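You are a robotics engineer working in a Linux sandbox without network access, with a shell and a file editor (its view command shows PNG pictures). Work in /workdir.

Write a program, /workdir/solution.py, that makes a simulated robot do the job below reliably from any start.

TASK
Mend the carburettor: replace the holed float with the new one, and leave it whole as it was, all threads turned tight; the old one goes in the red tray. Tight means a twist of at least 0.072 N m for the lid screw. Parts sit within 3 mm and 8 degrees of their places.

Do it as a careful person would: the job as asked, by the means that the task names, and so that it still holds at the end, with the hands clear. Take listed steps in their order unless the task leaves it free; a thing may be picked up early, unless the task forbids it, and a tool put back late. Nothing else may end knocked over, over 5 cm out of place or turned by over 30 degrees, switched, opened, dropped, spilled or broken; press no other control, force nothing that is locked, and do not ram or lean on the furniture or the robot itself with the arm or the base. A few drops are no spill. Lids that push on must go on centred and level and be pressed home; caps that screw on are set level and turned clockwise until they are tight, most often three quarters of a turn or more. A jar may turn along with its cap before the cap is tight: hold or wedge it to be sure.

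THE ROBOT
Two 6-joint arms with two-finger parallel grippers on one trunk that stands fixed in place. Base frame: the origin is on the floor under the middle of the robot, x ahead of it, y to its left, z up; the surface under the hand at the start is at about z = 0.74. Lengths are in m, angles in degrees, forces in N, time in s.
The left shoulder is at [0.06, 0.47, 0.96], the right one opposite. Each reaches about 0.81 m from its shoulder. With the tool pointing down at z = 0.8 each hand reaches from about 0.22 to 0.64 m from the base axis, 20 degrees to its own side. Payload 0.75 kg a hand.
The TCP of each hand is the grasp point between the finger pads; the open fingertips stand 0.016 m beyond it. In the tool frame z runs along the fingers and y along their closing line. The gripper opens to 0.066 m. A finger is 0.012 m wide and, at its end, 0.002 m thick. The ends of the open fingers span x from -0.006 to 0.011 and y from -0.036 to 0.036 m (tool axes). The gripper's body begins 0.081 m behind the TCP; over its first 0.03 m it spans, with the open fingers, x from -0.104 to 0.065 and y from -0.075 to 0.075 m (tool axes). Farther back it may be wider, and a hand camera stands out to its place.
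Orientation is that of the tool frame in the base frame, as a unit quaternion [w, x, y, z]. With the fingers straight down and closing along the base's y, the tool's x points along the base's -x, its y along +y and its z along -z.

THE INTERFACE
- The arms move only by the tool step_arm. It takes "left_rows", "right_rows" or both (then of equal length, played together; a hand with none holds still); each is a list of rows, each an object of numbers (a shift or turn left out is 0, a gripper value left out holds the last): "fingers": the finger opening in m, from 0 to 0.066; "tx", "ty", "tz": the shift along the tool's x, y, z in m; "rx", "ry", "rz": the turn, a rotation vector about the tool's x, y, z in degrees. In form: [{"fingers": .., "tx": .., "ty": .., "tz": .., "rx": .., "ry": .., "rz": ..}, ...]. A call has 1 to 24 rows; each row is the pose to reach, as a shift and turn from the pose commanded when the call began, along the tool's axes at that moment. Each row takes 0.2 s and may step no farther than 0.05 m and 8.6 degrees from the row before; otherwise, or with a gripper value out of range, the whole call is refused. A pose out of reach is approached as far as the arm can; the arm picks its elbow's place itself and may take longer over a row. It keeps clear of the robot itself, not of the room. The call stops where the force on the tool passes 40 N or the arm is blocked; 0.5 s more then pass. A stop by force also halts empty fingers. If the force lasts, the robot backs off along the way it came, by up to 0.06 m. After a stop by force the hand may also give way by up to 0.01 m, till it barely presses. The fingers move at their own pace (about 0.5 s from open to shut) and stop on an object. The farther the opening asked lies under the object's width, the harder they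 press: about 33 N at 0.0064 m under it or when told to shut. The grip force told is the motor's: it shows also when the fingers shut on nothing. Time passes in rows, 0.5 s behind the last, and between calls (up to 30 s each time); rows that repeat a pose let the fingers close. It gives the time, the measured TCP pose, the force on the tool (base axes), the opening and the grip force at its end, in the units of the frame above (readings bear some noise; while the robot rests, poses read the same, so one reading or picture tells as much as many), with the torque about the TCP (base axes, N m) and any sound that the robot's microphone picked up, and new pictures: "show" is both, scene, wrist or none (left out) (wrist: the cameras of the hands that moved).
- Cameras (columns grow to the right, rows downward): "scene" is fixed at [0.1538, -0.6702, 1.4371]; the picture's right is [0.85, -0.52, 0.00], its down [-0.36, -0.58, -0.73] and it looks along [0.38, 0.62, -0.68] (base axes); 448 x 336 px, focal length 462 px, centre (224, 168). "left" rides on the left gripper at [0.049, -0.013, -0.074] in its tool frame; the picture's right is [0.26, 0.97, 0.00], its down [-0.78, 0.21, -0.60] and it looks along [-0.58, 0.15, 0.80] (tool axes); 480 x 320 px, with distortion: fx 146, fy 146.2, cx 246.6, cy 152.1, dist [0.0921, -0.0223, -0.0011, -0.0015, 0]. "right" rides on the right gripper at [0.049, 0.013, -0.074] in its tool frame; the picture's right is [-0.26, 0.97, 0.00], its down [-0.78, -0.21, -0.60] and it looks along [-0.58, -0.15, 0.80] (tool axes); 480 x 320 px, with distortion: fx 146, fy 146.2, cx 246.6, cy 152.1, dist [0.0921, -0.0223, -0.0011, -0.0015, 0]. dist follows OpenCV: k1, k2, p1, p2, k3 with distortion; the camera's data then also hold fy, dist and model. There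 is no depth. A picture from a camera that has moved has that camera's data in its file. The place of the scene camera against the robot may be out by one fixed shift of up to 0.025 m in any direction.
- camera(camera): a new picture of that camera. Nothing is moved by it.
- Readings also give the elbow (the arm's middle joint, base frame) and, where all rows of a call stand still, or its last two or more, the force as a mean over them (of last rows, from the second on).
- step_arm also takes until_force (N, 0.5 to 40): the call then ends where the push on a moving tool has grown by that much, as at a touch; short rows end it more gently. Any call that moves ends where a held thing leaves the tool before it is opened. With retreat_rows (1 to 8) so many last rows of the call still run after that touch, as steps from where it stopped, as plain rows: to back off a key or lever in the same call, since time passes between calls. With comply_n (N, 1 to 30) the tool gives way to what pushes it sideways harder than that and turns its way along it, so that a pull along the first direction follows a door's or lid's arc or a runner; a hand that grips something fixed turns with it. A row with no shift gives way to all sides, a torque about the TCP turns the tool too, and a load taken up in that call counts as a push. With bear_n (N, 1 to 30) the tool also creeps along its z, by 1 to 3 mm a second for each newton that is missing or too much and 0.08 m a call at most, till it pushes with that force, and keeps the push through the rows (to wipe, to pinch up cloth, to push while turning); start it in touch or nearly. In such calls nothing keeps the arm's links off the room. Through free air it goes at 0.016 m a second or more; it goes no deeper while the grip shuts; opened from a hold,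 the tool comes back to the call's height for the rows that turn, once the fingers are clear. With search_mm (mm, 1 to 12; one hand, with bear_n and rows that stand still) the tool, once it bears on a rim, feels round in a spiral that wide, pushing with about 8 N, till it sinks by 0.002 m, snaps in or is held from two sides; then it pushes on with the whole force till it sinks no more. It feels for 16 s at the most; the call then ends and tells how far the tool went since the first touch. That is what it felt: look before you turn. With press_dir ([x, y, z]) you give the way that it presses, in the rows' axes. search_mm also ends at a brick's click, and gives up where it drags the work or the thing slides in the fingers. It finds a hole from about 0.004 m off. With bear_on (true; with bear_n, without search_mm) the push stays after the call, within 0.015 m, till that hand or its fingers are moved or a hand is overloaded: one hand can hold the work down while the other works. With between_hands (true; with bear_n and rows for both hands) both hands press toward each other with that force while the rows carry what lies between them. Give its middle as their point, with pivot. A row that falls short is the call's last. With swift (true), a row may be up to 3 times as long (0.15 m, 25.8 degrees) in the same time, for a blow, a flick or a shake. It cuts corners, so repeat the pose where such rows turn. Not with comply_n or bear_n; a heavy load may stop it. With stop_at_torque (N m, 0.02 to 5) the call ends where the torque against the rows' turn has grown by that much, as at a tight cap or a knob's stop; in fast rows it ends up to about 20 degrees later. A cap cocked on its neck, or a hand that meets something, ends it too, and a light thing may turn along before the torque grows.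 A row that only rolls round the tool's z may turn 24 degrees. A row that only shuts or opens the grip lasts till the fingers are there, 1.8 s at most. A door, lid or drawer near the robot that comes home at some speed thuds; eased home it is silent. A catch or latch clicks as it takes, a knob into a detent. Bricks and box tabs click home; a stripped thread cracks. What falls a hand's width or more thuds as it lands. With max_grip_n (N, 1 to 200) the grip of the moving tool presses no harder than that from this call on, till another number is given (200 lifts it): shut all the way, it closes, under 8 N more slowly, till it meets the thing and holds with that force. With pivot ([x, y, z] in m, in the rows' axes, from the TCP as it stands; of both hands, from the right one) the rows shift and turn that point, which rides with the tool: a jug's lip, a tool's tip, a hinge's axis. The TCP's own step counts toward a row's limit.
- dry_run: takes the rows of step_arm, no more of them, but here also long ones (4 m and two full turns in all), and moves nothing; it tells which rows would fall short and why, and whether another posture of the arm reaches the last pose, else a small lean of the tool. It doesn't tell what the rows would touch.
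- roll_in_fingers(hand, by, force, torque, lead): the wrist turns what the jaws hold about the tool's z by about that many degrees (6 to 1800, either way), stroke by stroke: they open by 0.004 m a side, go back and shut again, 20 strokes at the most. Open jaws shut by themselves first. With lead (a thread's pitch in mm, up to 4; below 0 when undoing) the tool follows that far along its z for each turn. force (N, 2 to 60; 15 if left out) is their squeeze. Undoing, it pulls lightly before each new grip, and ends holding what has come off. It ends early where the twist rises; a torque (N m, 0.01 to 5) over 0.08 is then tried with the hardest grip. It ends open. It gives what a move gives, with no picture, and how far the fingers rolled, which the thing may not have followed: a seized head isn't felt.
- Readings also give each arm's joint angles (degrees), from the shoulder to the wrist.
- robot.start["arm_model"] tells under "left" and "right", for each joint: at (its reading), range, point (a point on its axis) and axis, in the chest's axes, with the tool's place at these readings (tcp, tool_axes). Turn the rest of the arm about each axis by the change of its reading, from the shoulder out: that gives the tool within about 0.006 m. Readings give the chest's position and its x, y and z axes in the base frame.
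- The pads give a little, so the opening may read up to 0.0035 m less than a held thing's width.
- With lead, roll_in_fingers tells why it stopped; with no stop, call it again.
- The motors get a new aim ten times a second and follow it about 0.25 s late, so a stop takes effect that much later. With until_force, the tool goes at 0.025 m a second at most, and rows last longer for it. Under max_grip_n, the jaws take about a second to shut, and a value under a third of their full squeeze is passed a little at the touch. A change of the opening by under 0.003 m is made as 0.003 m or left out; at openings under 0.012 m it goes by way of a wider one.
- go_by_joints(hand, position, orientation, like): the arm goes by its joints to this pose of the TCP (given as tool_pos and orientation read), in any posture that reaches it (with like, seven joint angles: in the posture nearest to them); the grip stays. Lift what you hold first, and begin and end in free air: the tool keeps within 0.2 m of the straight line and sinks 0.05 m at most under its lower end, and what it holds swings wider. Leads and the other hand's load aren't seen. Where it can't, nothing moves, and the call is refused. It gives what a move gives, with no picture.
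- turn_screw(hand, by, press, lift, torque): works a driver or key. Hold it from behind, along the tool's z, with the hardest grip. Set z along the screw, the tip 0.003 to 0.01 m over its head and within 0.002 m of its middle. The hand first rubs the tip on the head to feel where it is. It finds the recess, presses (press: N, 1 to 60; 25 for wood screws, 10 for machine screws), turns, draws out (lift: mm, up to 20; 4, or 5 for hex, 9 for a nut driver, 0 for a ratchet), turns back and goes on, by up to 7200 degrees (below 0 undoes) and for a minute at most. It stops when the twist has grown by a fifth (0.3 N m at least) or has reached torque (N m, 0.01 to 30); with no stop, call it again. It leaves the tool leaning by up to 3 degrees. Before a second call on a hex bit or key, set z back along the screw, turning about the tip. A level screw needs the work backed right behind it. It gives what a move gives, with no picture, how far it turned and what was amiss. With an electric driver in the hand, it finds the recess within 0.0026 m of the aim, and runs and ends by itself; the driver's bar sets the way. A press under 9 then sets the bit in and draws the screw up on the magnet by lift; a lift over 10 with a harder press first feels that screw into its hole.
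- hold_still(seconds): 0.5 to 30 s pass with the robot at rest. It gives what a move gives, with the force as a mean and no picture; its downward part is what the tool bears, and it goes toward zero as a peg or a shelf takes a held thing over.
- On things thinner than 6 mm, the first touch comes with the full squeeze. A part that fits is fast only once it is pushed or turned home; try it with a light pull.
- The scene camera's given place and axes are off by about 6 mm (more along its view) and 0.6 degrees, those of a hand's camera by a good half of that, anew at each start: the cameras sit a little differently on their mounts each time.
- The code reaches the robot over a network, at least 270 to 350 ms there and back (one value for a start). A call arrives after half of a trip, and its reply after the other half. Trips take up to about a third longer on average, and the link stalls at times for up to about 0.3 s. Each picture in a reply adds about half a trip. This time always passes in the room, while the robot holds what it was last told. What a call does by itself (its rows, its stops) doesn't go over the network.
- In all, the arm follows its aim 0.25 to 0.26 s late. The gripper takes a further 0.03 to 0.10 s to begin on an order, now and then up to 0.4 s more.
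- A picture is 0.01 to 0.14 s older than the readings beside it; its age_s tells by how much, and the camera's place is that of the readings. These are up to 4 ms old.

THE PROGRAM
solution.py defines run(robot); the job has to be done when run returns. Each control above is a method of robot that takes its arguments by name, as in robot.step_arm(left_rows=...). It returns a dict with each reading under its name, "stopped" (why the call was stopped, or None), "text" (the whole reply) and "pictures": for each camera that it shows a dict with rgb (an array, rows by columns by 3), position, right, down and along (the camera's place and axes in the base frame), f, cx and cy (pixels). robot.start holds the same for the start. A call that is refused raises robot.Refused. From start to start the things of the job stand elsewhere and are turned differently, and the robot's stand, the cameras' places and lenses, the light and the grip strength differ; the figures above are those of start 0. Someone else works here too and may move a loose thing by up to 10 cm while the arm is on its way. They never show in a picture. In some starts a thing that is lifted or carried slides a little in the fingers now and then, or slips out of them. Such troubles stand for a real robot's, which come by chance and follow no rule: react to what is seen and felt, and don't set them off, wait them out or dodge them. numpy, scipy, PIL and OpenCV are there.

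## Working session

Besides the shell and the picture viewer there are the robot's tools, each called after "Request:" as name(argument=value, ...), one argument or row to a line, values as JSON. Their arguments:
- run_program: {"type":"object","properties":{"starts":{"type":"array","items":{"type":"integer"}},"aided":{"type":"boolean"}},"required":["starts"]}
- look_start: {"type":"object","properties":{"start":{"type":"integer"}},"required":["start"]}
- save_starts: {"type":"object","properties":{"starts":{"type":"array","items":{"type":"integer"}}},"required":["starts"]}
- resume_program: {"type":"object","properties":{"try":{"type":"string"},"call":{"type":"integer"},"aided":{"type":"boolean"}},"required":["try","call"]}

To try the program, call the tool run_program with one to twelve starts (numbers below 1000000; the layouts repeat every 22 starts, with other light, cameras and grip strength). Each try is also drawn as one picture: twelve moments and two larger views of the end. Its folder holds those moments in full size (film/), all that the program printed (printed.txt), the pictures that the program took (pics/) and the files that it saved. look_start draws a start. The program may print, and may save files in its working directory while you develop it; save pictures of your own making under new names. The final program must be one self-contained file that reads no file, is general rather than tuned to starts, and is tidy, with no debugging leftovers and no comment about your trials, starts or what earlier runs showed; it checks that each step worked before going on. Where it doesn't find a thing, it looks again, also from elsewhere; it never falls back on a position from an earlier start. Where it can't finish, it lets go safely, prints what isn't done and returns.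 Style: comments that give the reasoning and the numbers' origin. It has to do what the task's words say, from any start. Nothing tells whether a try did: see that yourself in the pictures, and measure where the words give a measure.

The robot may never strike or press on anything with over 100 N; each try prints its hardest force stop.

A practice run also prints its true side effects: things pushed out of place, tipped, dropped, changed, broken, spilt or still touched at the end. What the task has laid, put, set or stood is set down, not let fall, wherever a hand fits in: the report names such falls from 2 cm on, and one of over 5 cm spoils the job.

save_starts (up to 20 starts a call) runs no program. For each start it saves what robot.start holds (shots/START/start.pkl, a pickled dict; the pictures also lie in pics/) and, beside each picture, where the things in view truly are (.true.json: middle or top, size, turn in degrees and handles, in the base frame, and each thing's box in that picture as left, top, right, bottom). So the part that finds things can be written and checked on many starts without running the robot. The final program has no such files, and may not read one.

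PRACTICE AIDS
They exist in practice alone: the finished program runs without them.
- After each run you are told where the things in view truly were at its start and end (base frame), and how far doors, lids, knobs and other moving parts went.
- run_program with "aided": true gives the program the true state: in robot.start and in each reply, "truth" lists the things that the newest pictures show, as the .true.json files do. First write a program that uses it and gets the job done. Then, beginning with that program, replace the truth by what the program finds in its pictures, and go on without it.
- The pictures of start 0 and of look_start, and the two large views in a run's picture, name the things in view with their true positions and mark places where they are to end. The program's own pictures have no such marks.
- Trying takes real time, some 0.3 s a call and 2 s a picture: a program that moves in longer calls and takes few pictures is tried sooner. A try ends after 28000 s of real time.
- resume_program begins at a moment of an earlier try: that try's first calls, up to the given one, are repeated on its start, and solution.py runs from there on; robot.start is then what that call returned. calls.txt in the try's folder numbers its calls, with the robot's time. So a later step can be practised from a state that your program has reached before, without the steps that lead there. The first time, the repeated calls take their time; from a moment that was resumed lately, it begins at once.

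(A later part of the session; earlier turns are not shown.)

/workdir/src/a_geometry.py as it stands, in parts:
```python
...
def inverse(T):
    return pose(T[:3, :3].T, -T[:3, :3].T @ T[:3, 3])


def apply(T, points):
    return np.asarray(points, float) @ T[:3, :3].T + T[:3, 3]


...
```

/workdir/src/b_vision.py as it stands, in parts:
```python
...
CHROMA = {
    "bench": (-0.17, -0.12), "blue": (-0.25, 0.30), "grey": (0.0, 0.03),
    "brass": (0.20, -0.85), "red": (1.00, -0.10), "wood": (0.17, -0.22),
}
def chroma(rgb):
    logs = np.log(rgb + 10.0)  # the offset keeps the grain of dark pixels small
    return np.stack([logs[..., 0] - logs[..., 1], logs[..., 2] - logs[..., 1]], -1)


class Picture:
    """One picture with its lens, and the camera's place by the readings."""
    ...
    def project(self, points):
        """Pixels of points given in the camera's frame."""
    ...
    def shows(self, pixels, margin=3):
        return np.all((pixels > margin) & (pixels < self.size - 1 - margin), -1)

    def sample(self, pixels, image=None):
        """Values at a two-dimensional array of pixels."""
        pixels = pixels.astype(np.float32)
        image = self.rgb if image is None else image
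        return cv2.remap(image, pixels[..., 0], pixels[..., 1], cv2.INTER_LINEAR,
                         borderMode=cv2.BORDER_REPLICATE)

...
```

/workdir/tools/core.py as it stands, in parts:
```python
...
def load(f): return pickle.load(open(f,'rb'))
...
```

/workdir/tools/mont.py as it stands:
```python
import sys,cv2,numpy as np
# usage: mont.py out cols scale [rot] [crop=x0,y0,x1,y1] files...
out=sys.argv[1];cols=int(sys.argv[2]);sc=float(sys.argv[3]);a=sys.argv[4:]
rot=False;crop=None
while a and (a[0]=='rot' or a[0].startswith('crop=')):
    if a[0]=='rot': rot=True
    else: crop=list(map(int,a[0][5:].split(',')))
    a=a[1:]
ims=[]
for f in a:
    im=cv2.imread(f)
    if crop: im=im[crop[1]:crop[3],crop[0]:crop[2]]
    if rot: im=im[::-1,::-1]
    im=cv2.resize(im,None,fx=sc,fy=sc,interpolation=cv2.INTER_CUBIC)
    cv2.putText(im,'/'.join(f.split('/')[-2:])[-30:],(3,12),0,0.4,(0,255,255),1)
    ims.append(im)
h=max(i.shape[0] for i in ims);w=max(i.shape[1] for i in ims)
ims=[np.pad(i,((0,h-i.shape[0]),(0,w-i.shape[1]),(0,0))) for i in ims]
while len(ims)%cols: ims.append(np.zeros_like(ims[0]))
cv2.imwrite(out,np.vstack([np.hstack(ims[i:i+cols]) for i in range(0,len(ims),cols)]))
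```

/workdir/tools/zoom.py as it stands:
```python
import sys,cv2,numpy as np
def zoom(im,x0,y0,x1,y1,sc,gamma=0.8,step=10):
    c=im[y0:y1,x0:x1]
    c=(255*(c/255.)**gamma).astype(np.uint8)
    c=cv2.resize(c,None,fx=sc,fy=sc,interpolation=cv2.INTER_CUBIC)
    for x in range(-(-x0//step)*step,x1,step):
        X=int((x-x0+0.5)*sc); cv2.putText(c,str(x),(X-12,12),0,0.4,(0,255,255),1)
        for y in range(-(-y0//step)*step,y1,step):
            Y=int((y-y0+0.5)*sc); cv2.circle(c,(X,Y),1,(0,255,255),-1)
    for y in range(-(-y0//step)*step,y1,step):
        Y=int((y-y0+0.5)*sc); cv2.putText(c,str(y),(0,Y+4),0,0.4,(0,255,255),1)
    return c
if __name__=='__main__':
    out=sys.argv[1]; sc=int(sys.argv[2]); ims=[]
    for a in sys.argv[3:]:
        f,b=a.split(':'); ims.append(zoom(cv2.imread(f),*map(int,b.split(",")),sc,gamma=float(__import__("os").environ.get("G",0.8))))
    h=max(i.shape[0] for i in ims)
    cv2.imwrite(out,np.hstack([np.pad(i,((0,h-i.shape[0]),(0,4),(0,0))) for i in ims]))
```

Request:
resume_program(
  try="016_start0",
  call=265,
  aided=true,
)

```text
start 0: the program crashed; ended at 582 s after 43 calls; force stops 0; side effects: none; picture: runs/017_start0/film.png
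truly, at the start (base frame, m): new float middle [0.333, -0.094, 0.766], turned -22.0 degrees; float chamber lid middle [0.433, -0.14, 0.821], turned -90.0 degrees; lid screw middle [0.433, -0.171, 0.806], turned -90.0 degrees; red tray top [0.479, 0.005, 0.744], turned -81.0 degrees; red tray middle [0.479, 0.005, 0.751], turned 99.0 degrees; cross screwdriver middle [0.312, -0.281, 0.755], turned 67.0 degrees; screw block middle [0.494, -0.257, 0.746], turned -110.0 degrees; carburettor leaflet middle [0.652, -0.156, 0.873], turned -89.0 degrees; finned head middle [0.348, -0.5, 0.755], turned -90.0 degrees; new barrel middle [0.506, -0.515, 0.778], turned -90.0 degrees
truly, at the end (base frame, m): new float middle [0.333, -0.094, 0.766], turned -22.0 degrees; float chamber lid middle [0.282, -0.157, 0.761], turned -90.0 degrees; lid screw middle [0.282, -0.125, 0.748], turned 177.0 degrees; holed float middle [0.433, -0.14, 0.795], turned -90.0 degrees; red tray top [0.479, 0.005, 0.744], turned -81.0 degrees; red tray middle [0.479, 0.005, 0.751], turned 99.0 degrees; cross screwdriver middle [0.312, -0.281, 0.755], turned 67.0 degrees; screw block middle [0.494, -0.257, 0.746], turned -110.0 degrees; carburettor leaflet middle [0.652, -0.156, 0.873], turned -89.0 degrees
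r lid [-151.  -17.   21.] [0.076, 0.047, 0.042] -90.0 0 [0.74, 0.782]
   TRUE lid screw [-151.   15.    8.] [0.009, 0.009, 0.015] 177.0 0 [0.74, 0.755]
   TRUE lid screw [-151.  -48.    8.] [0.009, 0.009, 0.015] -100.0 0 [0.74, 0.755]
   TRUE float chamber lid [-151.  -17.   21.] [0.076, 0.047, 0.042] -90.0 0 [0.74, 0.782]
   TRUE lid screw [-151.   15.    8.] [0.009, 0.009, 0.015] 177.0 0 [0.74, 0.755]
   TRUE lid screw [-151.  -48.    8.] [0.009, 0.009, 0.015] -100.0 0 [0.74, 0.755]
CHECKPOINT down 276
see o0 195 199 True corr [-0.23 -0.19 -0.86] 0.15 tool [ -0.4   2.6 133.5] rot [ 0.4 -0.8 89.8]
see o1 192 198 True corr [-0.31  0.09 -0.36] 0.06 tool [ -0.1   0.6 114.2] rot [ 0.   0.  45.6]
see o2 187 195 True corr [-0.26 -0.41 -0.08] 0.04 tool [  0.5  -0.6 110.8] rot [-0.1  0.3 -0.3]
see o3 171 187 True corr [-0.22  0.27  0.02] 0.04 tool [ -0.4   1.2 116.1] rot [ -0.1  -0.  -59.8]
see o4 193 200 True corr [ 0.36  0.08 -0.21] 0.07 tool [  0.5  31.5 112.8] rot [-0.  -0.2 90. ]
see o5 140 151 True corr [-0.63 -0.01 -0.2 ] 0.18 tool [-10.8 -29.7 111.7] rot [ -0.   -0.1 120.4]
see n0 152 156 True corr [-0.29  1.88  0.79] 0.27 tool [-100.8   47.5  131.1] rot [ -0.3  -0.  120.6]
see n1 43 47 True corr [-0.36  0.91  0.13] 0.16 tool [-99.9  45.3  89.8] rot [ -0.1  -0.1 169.4]
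see n2 149 164 True corr [-0.79 -0.2   0.22] 0.37 tool [-102.7   44.9   72.6] rot [  0.5   0.3 121. ]
see n3 111 140 True corr [-0.    0.43  0.19] 0.2 tool [-100.1   46.    73.3] rot [-0.6  0.4 59.7]
see n4 132 164 True corr [0.38 0.91 0.15] 0.24 tool [-125.1   46.4   73.3] rot [-0.3  0.1  0. ]
see n5 41 68 True corr [ 0.24 -0.14  0.11] 0.11 tool [-99.9  44.8  74.9] rot [ -0.2  -0.  -60.1]
see n6 144 184 True corr [-0.09  0.37  0.24] 0.3 tool [-101.    25.4   74.3] rot [-0.1  0.1 90.5]
see n7 142 180 True corr [-0.33  0.32  0.11] 0.21 tool [-100.4   46.5   56.4] rot [ 0.  -0.  90.9]
see n8 209 247 True corr [0.21 0.24 0.68] 0.15 tool [-98.8  45.  118.9] rot [-0.1 -0.2 89.3]
Traceback (most recent call last):
  File "solution.py", line 782, in run
    A.move(at(x,y,z,yaw)); see(A,f'n{k}',BODY)
    ~~~~~~^^^^^^^^^^^^^^^
  File "solution.py", line 622, in move
    raise Failure(f"the {self.hand} hand cannot reach that far")
<run_path>.Failure: the right hand cannot reach that far
```

```bash
cd /workdir/runs/017_start0 && python ../../tools/mont.py ../../view/m.png 4 1 h1.png o0.png o1.png o2.png o4.png n1.png n2.png n3.png n4.png n7.png n9.png n10.png
```

```text
[ WARN:0@0.040] global loadsave.cpp:275 findDecoder imread_('n9.png'): can't open/read file: check file path/integrity
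Traceback (most recent call last):
  File "/workdir/runs/017_start0/../../tools/mont.py", line 14, in <module>
    im=cv2.resize(im,None,fx=sc,fy=sc,interpolation=cv2.INTER_CUBIC)
cv2.error: OpenCV(4.12.0) /io/opencv/modules/imgproc/src/resize.cpp:4208: error: (-215:Assertion failed) !ssize.empty() in function 'resize'
```

View /workdir/view/m.png

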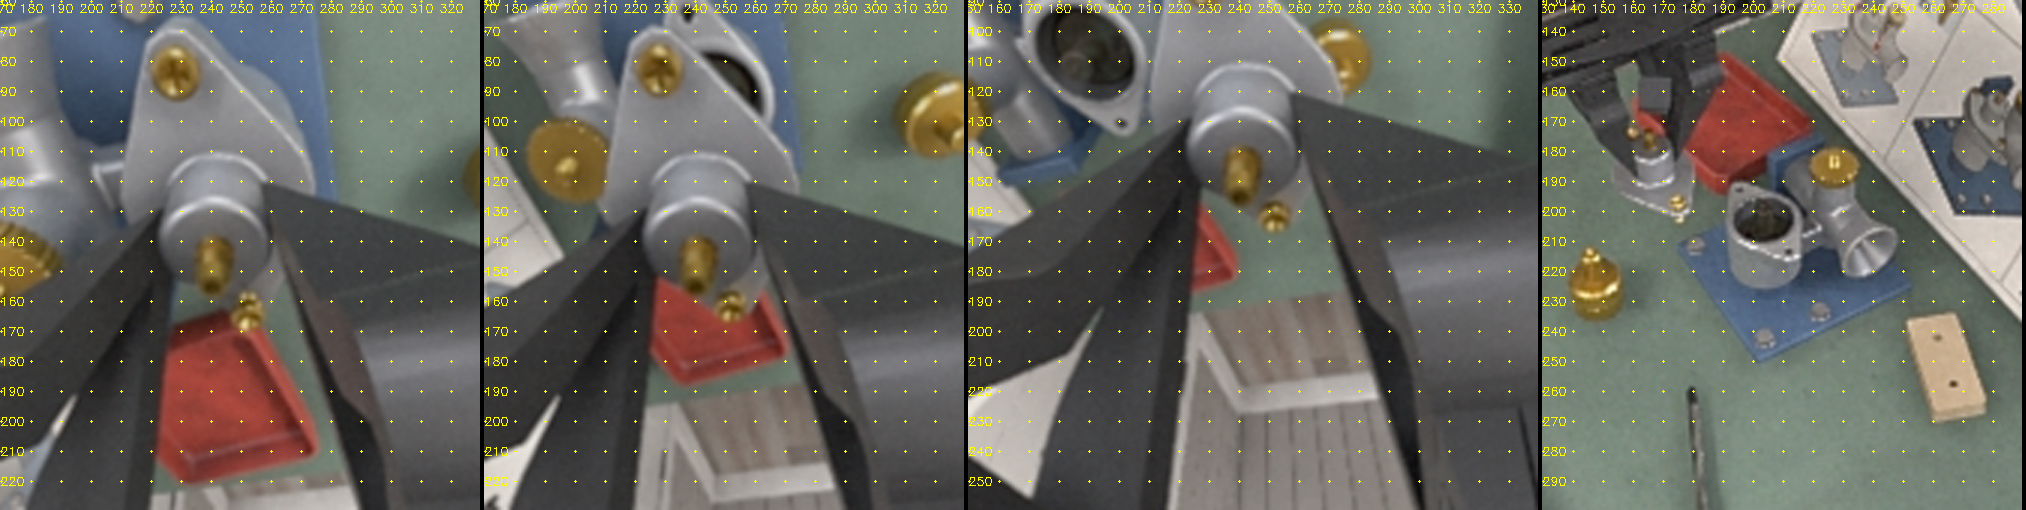

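```bash
cd /workdir/runs/017_start0 && head -3 printed.txt | cut -c1-200; python ../../tools/mont.py ../../view/m.png 4 1 h1.png h2.png o0.png o1.png o2.png o4.png n0.png n1.png n2.png n3.png n4.png n7.png;  python ../../tools/zoom.py ../../view/z.png 4 o1.png:190,70,300,190 n2.png:190,70,300,190 n4.png:190,110,300,230 n7.png:190,70,300,190
```

```text
[0.9 0.9 1.9] [-149.9  -17.2   40.8] rot [ 0.  -0.1 90.1]
[ 0.6 -0.4  3.7] [-150.5  -19.1   30.8] rot [ 0.  -0.2 90.1] stopped in row 9 (right hand): the force on the tool changed by as much as was asked; the commanded pose now lies on the row's line, as far
   TRUE float chamber lid [-151.  -17.   21.] [0.076, 0.047, 0.042] -90.0 0 [0.74, 0.782]
```

View /workdir/view/m.png

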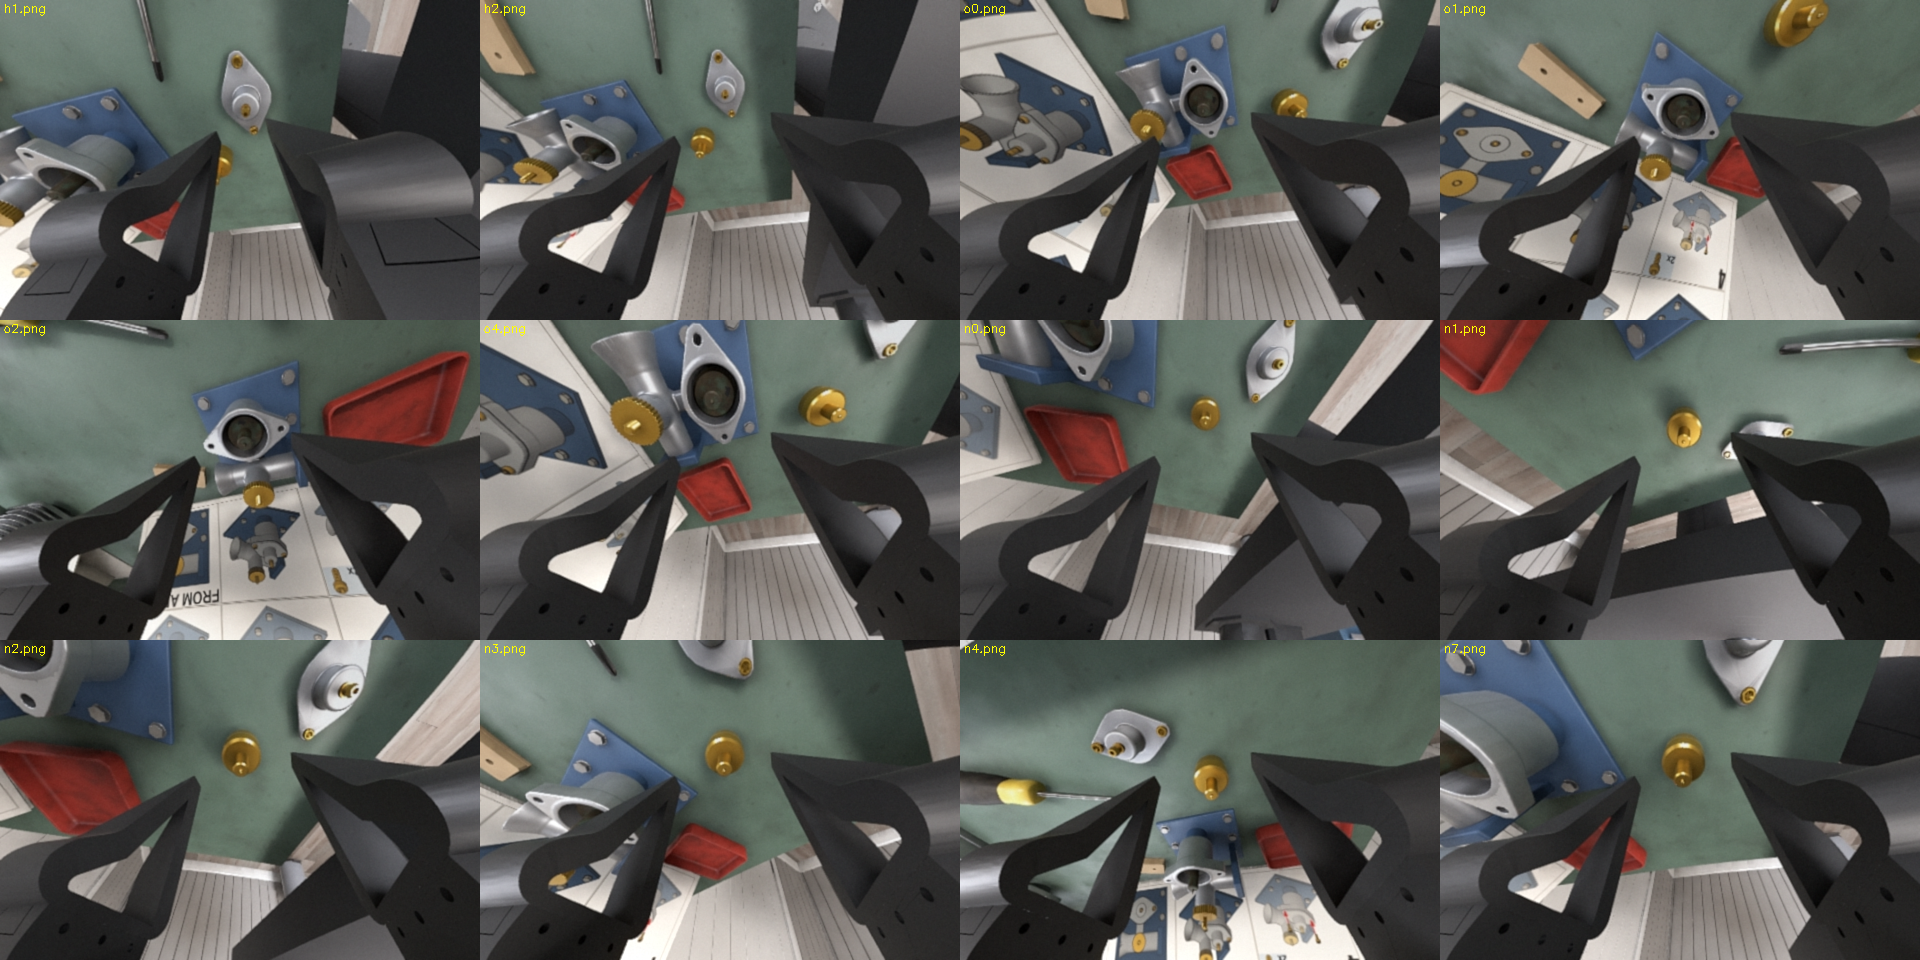

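View /workdir/view/z.png

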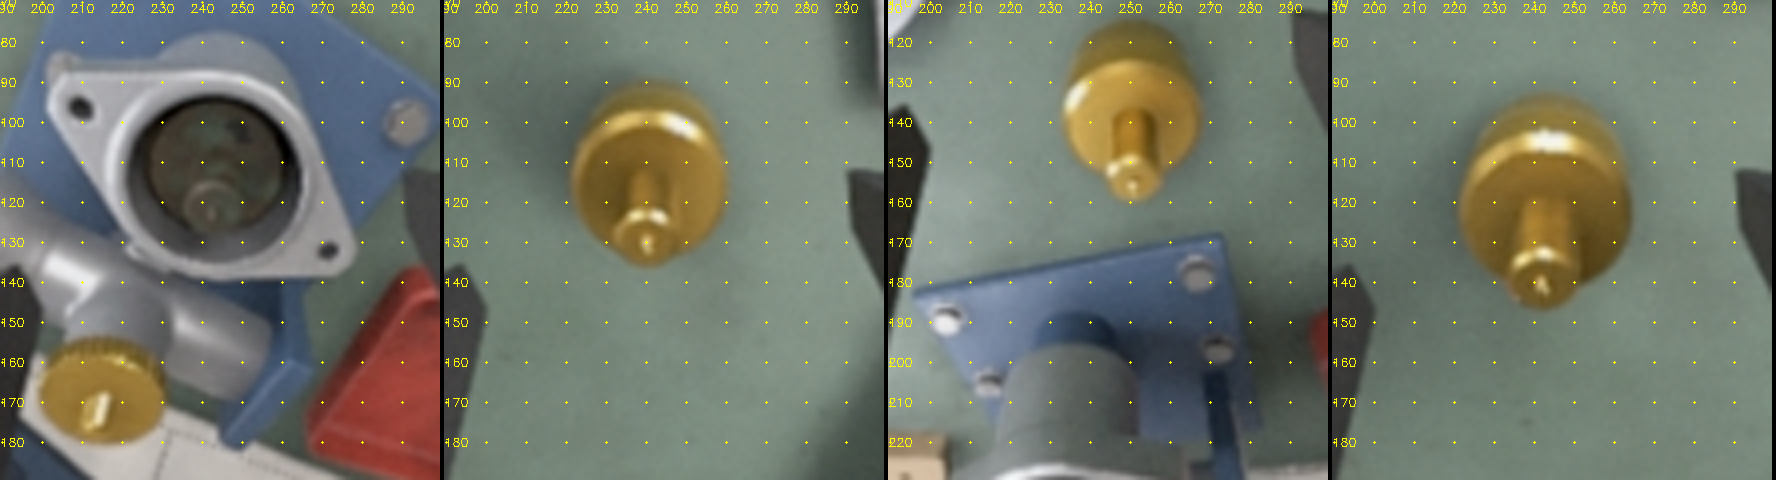

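```bash
cd /workdir && cat tools/core.py; cat > tools/col.py <<'E'
from core import *
import json,glob
class R: pass
rows=[]
for s in range(20):
    d=load(f'/workdir/shots/{s}/start.pkl')
    for h in ('right',):
        p=Picture(d['pictures'][h]); c=chroma(cv2.GaussianBlur(p.rgb,(0,0),.7))
        g=np.stack(np.meshgrid(np.arange(.25,.6,.01),np.arange(-.35,.2,.01),[.74]),-1).reshape(-1,3)
        px=p.project(apply(inverse(p.read),g)); px=px[p.shows(px)]
        v=p.sample(px[None],c)[0]; b=p.sample(px[None])[0].mean(1)
        near=np.linalg.norm(v[:,None]-v[None],axis=2)<.05
        k=np.argmax(near.sum(1)*(np.linalg.norm(v-CHROMA['bench'],axis=1)<.3)); m=v[near[k]].mean(0)
        f=c[270:310,20:100].reshape(-1,2).mean(0)
        print(s,'bench',m.round(2),'share',near[k].mean().round(2),'light',np.percentile(b[near[k]],[5,50,95]).round(0),'finger',(f-m).round(2),p.rgb[270:310,20:100].mean().round())
E
cd tools && python col.py; python - <<'E'
from core import *
d=load('/workdir/runs/017_start0/o1.pkl'); im=d['rgb'].astype(float)
for n,(x,y) in dict(old=(236,108),old2=(248,115),stem=(242,124),bench=(150,100),rim=(218,100),cap=(222,166),bore=(243,131)).items(): v=im[y-1:y+2,x-1:x+2].mean((0,1)); print(n,v.round(),chroma(v).round(2))
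E
```

```text
import glob,pickle,sys,os
for f in sorted(glob.glob('/workdir/src/*.py')):
    exec(compile(open(f).read(),f,'exec'),globals())
np.set_printoptions(precision=3, suppress=True, linewidth=170)
def load(f): return pickle.load(open(f,'rb'))
def draw(pic,solids,count,sc=4,crop=None,reach=2,gamma=.8):
    im=cv2.resize((255*(pic.rgb[:,:,::-1]/255)**gamma).astype(np.uint8),None,fx=sc,fy=sc,interpolation=cv2.INTER_CUBIC)
    for s,T in solids:
        pr,sh,n=silhouette(pic,s,T,1.5)
        for p in pic.project(apply(T,on_solid(s,pr,sh))): 
            q=np.clip((p+.5)*sc,-9,9999).astype(int); cv2.circle(im,tuple(q),0 if not s.outline else 1,(255,255,255) if not s.outline else (0,0,255),-1)
    if count:
        o,pr,sh,m,n,ok=outline_points(pic,solids,count,reach)
        for p in m[ok]: cv2.circle(im,tuple(((p+.5)*sc).astype(int)),1,(0,255,0),-1)
    if crop: im=im[crop[1]*sc:crop[3]*sc,crop[0]*sc:crop[2]*sc]
    return im
def grid(ims,cols):
    h=max(i.shape[0] for i in ims);w=max(i.shape[1] for i in ims)
    ims=[np.pad(i,((0,h-i.shape[0]),(0,w-i.shape[1]),(0,0))) for i in ims]
    while len(ims)%cols: ims.append(np.zeros_like(ims[0]))
    return np.vstack([np.hstack(ims[i:i+cols]) for i in range(0,len(ims),cols)])
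0 bench [-0.14 -0.1 ] share 0.44 light [ 71.  89. 112.] finger [0.17 0.08] 35.0
1 bench [-0.1 -0.1] share 0.65 light [50. 72. 93.] finger [0.15 0.09] 14.0
2 bench [-0.15 -0.08] share 0.59 light [ 73. 100. 135.] finger [0.15 0.07] 29.0
3 bench [-0.13 -0.16] share 0.62 light [ 58.  91. 116.] finger [0.16 0.08] 46.0
4 bench [-0.12 -0.1 ] share 0.68 light [63. 84. 96.] finger [0.16 0.1 ] 66.0
5 bench [-0.1  -0.18] share 0.48 light [ 73. 104. 122.] finger [0.16 0.1 ] 30.0
6 bench [-0.17 -0.09] share 0.46 light [ 84. 114. 136.] finger [0.15 0.1 ] 54.0
7 bench [-0.16 -0.06] share 0.55 light [ 87. 117. 139.] finger [0.16 0.09] 28.0
8 bench [-0.11 -0.13] share 0.6 light [ 60.  88. 115.] finger [0.13 0.08] 32.0
9 bench [-0.2 -0.1] share 0.45 light [ 84. 115. 138.] finger [0.17 0.08] 35.0
10 bench [-0.19 -0.11] share 0.65 light [ 77.  92. 114.] finger [0.15 0.11] 51.0
11 bench [-0.05 -0.15] share 0.51 light [44. 59. 90.] finger [0.19 0.05] 17.0
12 bench [-0.12 -0.16] share 0.6 light [ 77. 111. 146.] finger [0.16 0.07] 28.0
13 bench [-0.16 -0.11] share 0.58 light [58. 74. 92.] finger [0.17 0.09] 41.0
14 bench [-0.13 -0.14] share 0.53 light [54. 74. 91.] finger [0.16 0.09] 43.0
15 bench [-0.13 -0.12] share 0.43 light [ 58.  92. 127.] finger [0.15 0.08] 25.0
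16 bench [-0.13 -0.05] share 0.49 light [ 58.  87. 118.] finger [0.14 0.07] 29.0
17 bench [-0.2 -0.1] share 0.46 light [ 56.  80. 102.] finger [0.16 0.08] 39.0
18 bench [-0.17 -0.06] share 0.61 light [ 58.  86. 111.] finger [0.15 0.07] 37.0
19 bench [-0.15 -0.12] share 0.6 light [ 63.  85. 108.] finger [0.14 0.07] 25.0
old [46. 41. 34.] [ 0.09 -0.15]
old2 [45. 42. 32.] [ 0.05 -0.23]
stem [64. 58. 49.] [ 0.08 -0.15]
bench [189. 163. 131.] [ 0.14 -0.2 ]
rim [158. 159. 164.] [-0.    0.03]
cap [136. 101.  39.] [ 0.28 -0.82]
bore [60. 60. 61.] [0.01 0.02]
```

```bash
cd /workdir && ls && ls src exp tools runs && wc -l src/* && cat src/a_geometry.py src/b_vision.py
```

```text
exp
pics
runs
shots
solution.py
src
start0
tools
view
exp:
dbg.py
e1.py
e10.py
e11.py
e12.py
e13.py
e14.py
e15.py
e2.py
e3.py
e4.py
e5.py
e6.py
e7.py
e8.py
e9.py
lib.py

runs:
002_start1
003_start0
004_start1
004_start12
004_start2
004_start6
005_start0
006_start0
007_start0
008_start0
009_start0
010_start0
011_start0
012_start0
013_start0
014_start0
015_start0
016_start0
017_start0

src:
a_geometry.py
b_vision.py
c_models.py
d_arm.py

tools:
ba0.py
carbfit.pkl
carbfit.py
carbfit.txt
col.py
core.py
fing0.py
fing1.pkl
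fing1.py
geo.py
jan.py
kcal.py
mk.py
mont.py
tab.py
tmount.py
zoom.py
   63 src/a_geometry.py
  243 src/b_vision.py
  127 src/c_models.py
  246 src/d_arm.py
  679 total
import cv2
import numpy as np
from scipy.spatial import ConvexHull
from scipy.spatial.transform import Rotation

MM = 0.001


# ------------------------------------------------------------------ geometry

def pose(rot=np.eye(3), at=(0.0, 0.0, 0.0)):
    T = np.eye(4)
    T[:3, :3], T[:3, 3] = rot, at
    return T


def shift(x=0.0, y=0.0, z=0.0):
    return pose(at=(x, y, z))


def turn(axis, degrees):
    """Rotation about "x", "y", "z" or a given direction, as a pose."""
    axis = np.eye(3)["xyz".index(axis)] if isinstance(axis, str) else unit(axis)
    return pose(Rotation.from_rotvec(axis * np.radians(degrees)).as_matrix())


def small_move(six):
    """Pose from a rotation vector (radians) and a shift."""
    return pose(Rotation.from_rotvec(six[:3]).as_matrix(), six[3:])


def as_six(T):
    return np.r_[Rotation.from_matrix(T[:3, :3]).as_rotvec(), T[:3, 3]]


def inverse(T):
    return pose(T[:3, :3].T, -T[:3, :3].T @ T[:3, 3])


def apply(T, points):
    return np.asarray(points, float) @ T[:3, :3].T + T[:3, 3]


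def unit(v):
    v = np.asarray(v, float)
    return v / np.maximum(np.linalg.norm(v, axis=-1, keepdims=True), 1e-12)


def angle_of(T):
    return float(np.degrees(np.linalg.norm(as_six(T)[:3])))


def tilt_of(T):
    """Angle between the z axis of a pose and that of its frame, in degrees."""
    return float(np.degrees(np.arccos(np.clip(T[2, 2], -1, 1))))


def yaw_of(T):
    return float(np.degrees(np.arctan2(T[1, 0] - T[0, 1], T[0, 0] + T[1, 1])))


def wrap(degrees, period=360.0):
    return (degrees + period / 2) % period - period / 2


# ------------------------------------------------------------------ pictures

# Typical colours as (log red/green, log blue/green). Only differences between
# them are used, so brightness and a camera's colour cast drop out.
CHROMA = {
    "bench": (-0.17, -0.12), "blue": (-0.25, 0.30), "grey": (0.0, 0.03),
    "brass": (0.20, -0.85), "red": (1.00, -0.10), "wood": (0.17, -0.22),
}


def chroma(rgb):
    logs = np.log(rgb + 10.0)  # the offset keeps the grain of dark pixels small
    return np.stack([logs[..., 0] - logs[..., 1], logs[..., 2] - logs[..., 1]], -1)


class Picture:
    """One picture with its lens, and the camera's place by the readings."""

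    def __init__(self, data):
        self.rgb = np.asarray(data["rgb"], np.float32)
        self.focal = np.array([data["f"], data.get("fy", data["f"])], float)
        self.centre = np.array([data["cx"], data["cy"]], float)
        self.dist = np.array(data.get("dist", np.zeros(5)), float)
        self.size = np.array(self.rgb.shape[1::-1])
        u, _, vt = np.linalg.svd(np.stack([data["right"], data["down"], data["along"]], 1))
        self.read = pose(u @ vt, data["position"])

    def project(self, points):
        """Pixels of points given in the camera's frame."""
        depth = np.maximum(points[..., 2], 1e-4)
        x, y = points[..., 0] / depth, points[..., 1] / depth
        k1, k2, p1, p2, k3 = self.dist
        r2 = np.minimum(x * x + y * y, 4.0)  # the lens formula folds back beyond
        gain = 1 + r2 * (k1 + r2 * (k2 + r2 * k3))
        bent = [x * gain + 2 * p1 * x * y + p2 * (r2 + 2 * x * x),
                y * gain + 2 * p2 * x * y + p1 * (r2 + 2 * y * y)]
        return np.stack(bent, -1) * self.focal + self.centre

    def rays(self, pixels):
        """Directions (with z = 1) of pixels in the camera's frame."""
        pixels = np.asarray(pixels, float)
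        rays = np.concatenate([(pixels - self.centre) / self.focal, np.ones(pixels.shape[:-1] + (1,))], -1)
        for _ in range(8):
            rays[..., :2] += 0.9 * (pixels - self.project(rays)) / self.focal
        return rays

    def shows(self, pixels, margin=3):
        return np.all((pixels > margin) & (pixels < self.size - 1 - margin), -1)

    def sample(self, pixels, image=None):
        """Values at a two-dimensional array of pixels."""
        pixels = pixels.astype(np.float32)
        image = self.rgb if image is None else image
        return cv2.remap(image, pixels[..., 0], pixels[..., 1], cv2.INTER_LINEAR,
                         borderMode=cv2.BORDER_REPLICATE)

    def profiles(self, pixels, normals, offsets):
        """Colours across an edge, averaged over three pixels along it."""
        line = pixels[:, None] + normals[:, None] * offsets[None, :, None]
        along = (normals[:, ::-1] * (1, -1))[:, None]
        return sum(self.sample(line + k * along) for k in (-1, 0, 1)) / 3


class Solid:
    """A convex piece of a thing, in the thing's frame.

    Its colour is a key of CHROMA, or None where it only hides what is behind.
    """

    def __init__(self, points, colour=None, outline=True):
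        self.points = np.asarray(points, float) * MM
        self.colour = colour
        self.outline = outline and colour is not None
        self.planes = np.unique(ConvexHull(self.points).equations.round(7), axis=0)

    def depth(self, origin, rays):
        """How far along each ray the solid begins; infinite where it is missed."""
        slope = rays @ self.planes[:, :3].T
        room = -(self.planes[:, :3] @ origin + self.planes[:, 3])
        reach = room / np.where(np.abs(slope) < 1e-12, 1e-12, slope)
        enter = np.where(slope < 0, reach, 0.0).max(1)
        leave = np.where(slope >= 0, reach, np.inf).min(1)
        return np.where(enter < leave, enter, np.inf)


def ring(radius, z, x=0.0, y=0.0, sides=32, phase=0.0):
    a = np.radians(phase) + np.arange(sides) * 2 * np.pi / sides
    return np.c_[x + radius * np.cos(a), y + radius * np.sin(a), np.full(sides, float(z))]


def drum(radius, low, high, x=0.0, y=0.0, sides=32, phase=0.0):
    return np.vstack([ring(radius, z, x, y, sides, phase) for z in (low, high)])


def box(xs, ys, zs):
    return np.array([(x, y, z) for x in xs for y in ys for z in zs], float)


def first_hits(rays, solids):
    """Index of the solid that each ray meets first, or -1. Solids: (solid, pose in camera)."""
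    depths = [solid.depth(inverse(T)[:3, 3], rays @ T[:3, :3]) for solid, T in solids]
    return np.where(np.isfinite(np.min(depths, 0)), np.argmin(depths, 0), -1), np.min(depths, 0)


def silhouette(picture, solid, T, spacing):
    """Samples on the outline of a solid at pose T: corner pairs, shares between them, normals."""
    points = apply(T, solid.points)
    if points[:, 2].min() < 0.005:
        return np.zeros((0, 2), int), np.zeros(0), np.zeros((0, 2))
    flat = points[:, :2] / points[:, 2:]
    hull = ConvexHull(flat).vertices
    pairs = np.c_[hull, np.roll(hull, -1)]
    lengths = np.linalg.norm(flat[pairs[:, 1]] - flat[pairs[:, 0]], axis=1) * picture.focal[0]
    ends = np.cumsum(lengths)
    at = np.linspace(0, ends[-1], int(np.clip(ends[-1] / spacing, 12, 400)), endpoint=False) + 1e-6
    side = np.searchsorted(ends, at)
    pairs, share = pairs[side], 1 - (ends[side] - at) / lengths[side]
    a, b = points[pairs[:, 0]], points[pairs[:, 1]]
    spot = a + (b - a) * share[:, None]
    along = unit(picture.project(spot + 1e-5 * unit(b - a)) - picture.project(spot))
    return pairs, share, along[:, ::-1] * (1, -1)


def on_solid(solid, pairs, share):
    a, b = solid.points[pairs[:, 0]], solid.points[pairs[:, 1]]
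    return a + (b - a) * share[:, None]


def peak_offsets(curves, index, step):
    """Where between the samples the peak at each index lies, by a parabola."""
    rows = np.arange(len(index))
    a, b, c = curves[rows, index - 1], curves[rows, index], curves[rows, index + 1]
    return step * np.clip(0.5 * (a - c) / np.minimum(a - 2 * b + c, -1e-9), -1, 1)


def find_edges(picture, pixels, normals, contrast, reach):
    """Offsets along the normals to where the colour changes by about `contrast`.

    Chroma picks the right edge, since shadows and highlights hardly show in it.
    Blur biases chroma toward the darker side, so the exact place is then taken
    from the plain colours, which blur mixes evenly.
    """
    offsets = np.arange(-reach - 4, reach + 4.01, 0.5)
    colours = picture.profiles(pixels, normals, offsets)
    size = np.linalg.norm(contrast, axis=1)
    inner = (chroma(colours) * (contrast / size[:, None] ** 2)[:, None]).sum(2)
    inner = cv2.blur(inner, (3, 1))
    drop = np.zeros_like(inner)
    drop[:, 3:-3] = inner[:, :-6] - inner[:, 6:]
    liking = np.where(np.abs(offsets) <= reach, 1 - 0.4 * (offsets / reach) ** 2, 0)
    index = np.argmax(np.maximum(drop, 0) * liking + 1e-9 * liking, 1)
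    rows = np.arange(len(index))
    found = drop[rows, index] > 0.22
    step = unit(colours[rows, index - 4] - colours[rows, index + 4])
    mixed = (colours * step[:, None]).sum(2)
    fall = np.zeros_like(mixed)
    fall[:, 2:-2] = mixed[:, :-4] - mixed[:, 4:]
    near = np.abs(offsets[None] - offsets[index][:, None]) <= 1.01
    index = np.argmax(np.where(near, fall, -np.inf), 1)
    return offsets[index] + peak_offsets(fall, index, 0.5), found


def outline_points(picture, solids, count, reach, spacing=3.0):
    """Match the outlines of the first `count` solids with edges in the picture.

    Only stretches count that are in sight and stand against another colour.
    Returns, for each such sample, its solid, corner pair and share, the pixel
    of the matching edge, the normal there, and whether an edge was found.
    """
    parts = []
    for k, (solid, T) in enumerate(solids[:count]):
        if solid.outline:
            pairs, share, normals = silhouette(picture, solid, T, spacing)
            parts.append((np.full(len(share), k), pairs, share, normals, apply(T, on_solid(solid, pairs, share))))
    owner, pairs, share, normals, points = (np.concatenate(column) for column in zip(*parts))
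    pixels = picture.project(points)
    colours = np.array([CHROMA.get(solid.colour, (np.nan, np.nan)) for solid, _ in solids] + [CHROMA["bench"]])
    good = picture.shows(pixels, 5)
    if good.any():
        inside, _ = first_hits(picture.rays(pixels - 0.7 * normals), solids)
        deeper, _ = first_hits(picture.rays(pixels - 2.0 * normals), solids)
        outside, behind = first_hits(picture.rays(pixels + 0.7 * normals), solids)
        farther, _ = first_hits(picture.rays(pixels + 2.5 * normals), solids)
        contrast = colours[owner] - colours[outside]
        good &= (inside == owner) & (behind > points[:, 2] - 0.002) & (np.linalg.norm(contrast, axis=1) > 0.1)
        good &= np.all(colours[deeper] == colours[owner], 1) & np.all(colours[farther] == colours[outside], 1)
    owner, pairs, share, normals, pixels = (a[good] for a in (owner, pairs, share, normals, pixels))
    if not good.any():
        return owner, pairs, share, pixels, normals, np.zeros(0, bool)
    offsets, found = find_edges(picture, pixels, normals, contrast[good], reach)
    return owner, pairs, share, pixels + normals * offsets[:, None], normals, found


class Fit:
    """Outcome of laying a model on a picture."""

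    def __init__(self, values, information, pull, matched, seen):
        self.values = values            # the fitted unknowns
        self.information = information  # what the edges alone tell of them ...
        self.pull = pull                # ... as normal equations about `values`
        self.matched = matched          # outline samples with an edge within a pixel
        self.seen = seen                # outline samples in sight
        self.share = matched / max(seen, 1)


def robust_steps(misses, values, prior, scale, steps=4):
    """Gauss-Newton steps on pixel misses, with Cauchy weights against wrong matches."""
    for _ in range(steps):
        miss = misses(values)
        slopes = np.array([(misses(values + 1e-6 * e) - miss) / 1e-6 for e in np.eye(len(values))]).T
        # Neighbouring samples err alike, so about four of them count as one.
        weighted = slopes.T / (4 * (scale ** 2 + miss ** 2))
        information, pull = weighted @ slopes, -weighted @ miss
        step = np.linalg.solve(information + prior, pull - prior @ values)
        values = values + step
    return values, information, pull - information @ step


def fit_model(picture, solids, place, spread, others=(), reaches=(4, 3, 2), start=None):
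    """Fit the unknowns of place(unknowns), the pose of `solids` in the camera's frame.

    The unknowns are expected about zero with covariance (or deviations) `spread`.
    `others` are solids with known poses that hide the model or stand behind it.
    """
    spread = np.asarray(spread, float)
    prior = np.linalg.inv(spread if spread.ndim == 2 else np.diag(spread ** 2))
    values = np.zeros(len(prior)) if start is None else np.asarray(start, float)
    for reach in reaches:
        scene = [(solid, place(values)) for solid in solids] + list(others)
        owner, pairs, share, edges, normals, found = outline_points(picture, scene, len(solids), reach)
        if found.sum() < 5:
            return Fit(values, np.zeros_like(prior), np.zeros_like(values), 0, len(found))
        points = np.zeros((len(owner), 3))
        for k in set(owner):
            points[owner == k] = on_solid(solids[k], pairs[owner == k], share[owner == k])

        def misses(v):
            return ((picture.project(apply(place(v), points)) - edges) * normals).sum(1)[found]

        values, information, pull = robust_steps(misses, values, prior, max(0.4, reach / 5))
    return Fit(values, information, pull, int((np.abs(misses(values)) < 1).sum()), len(found))
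```

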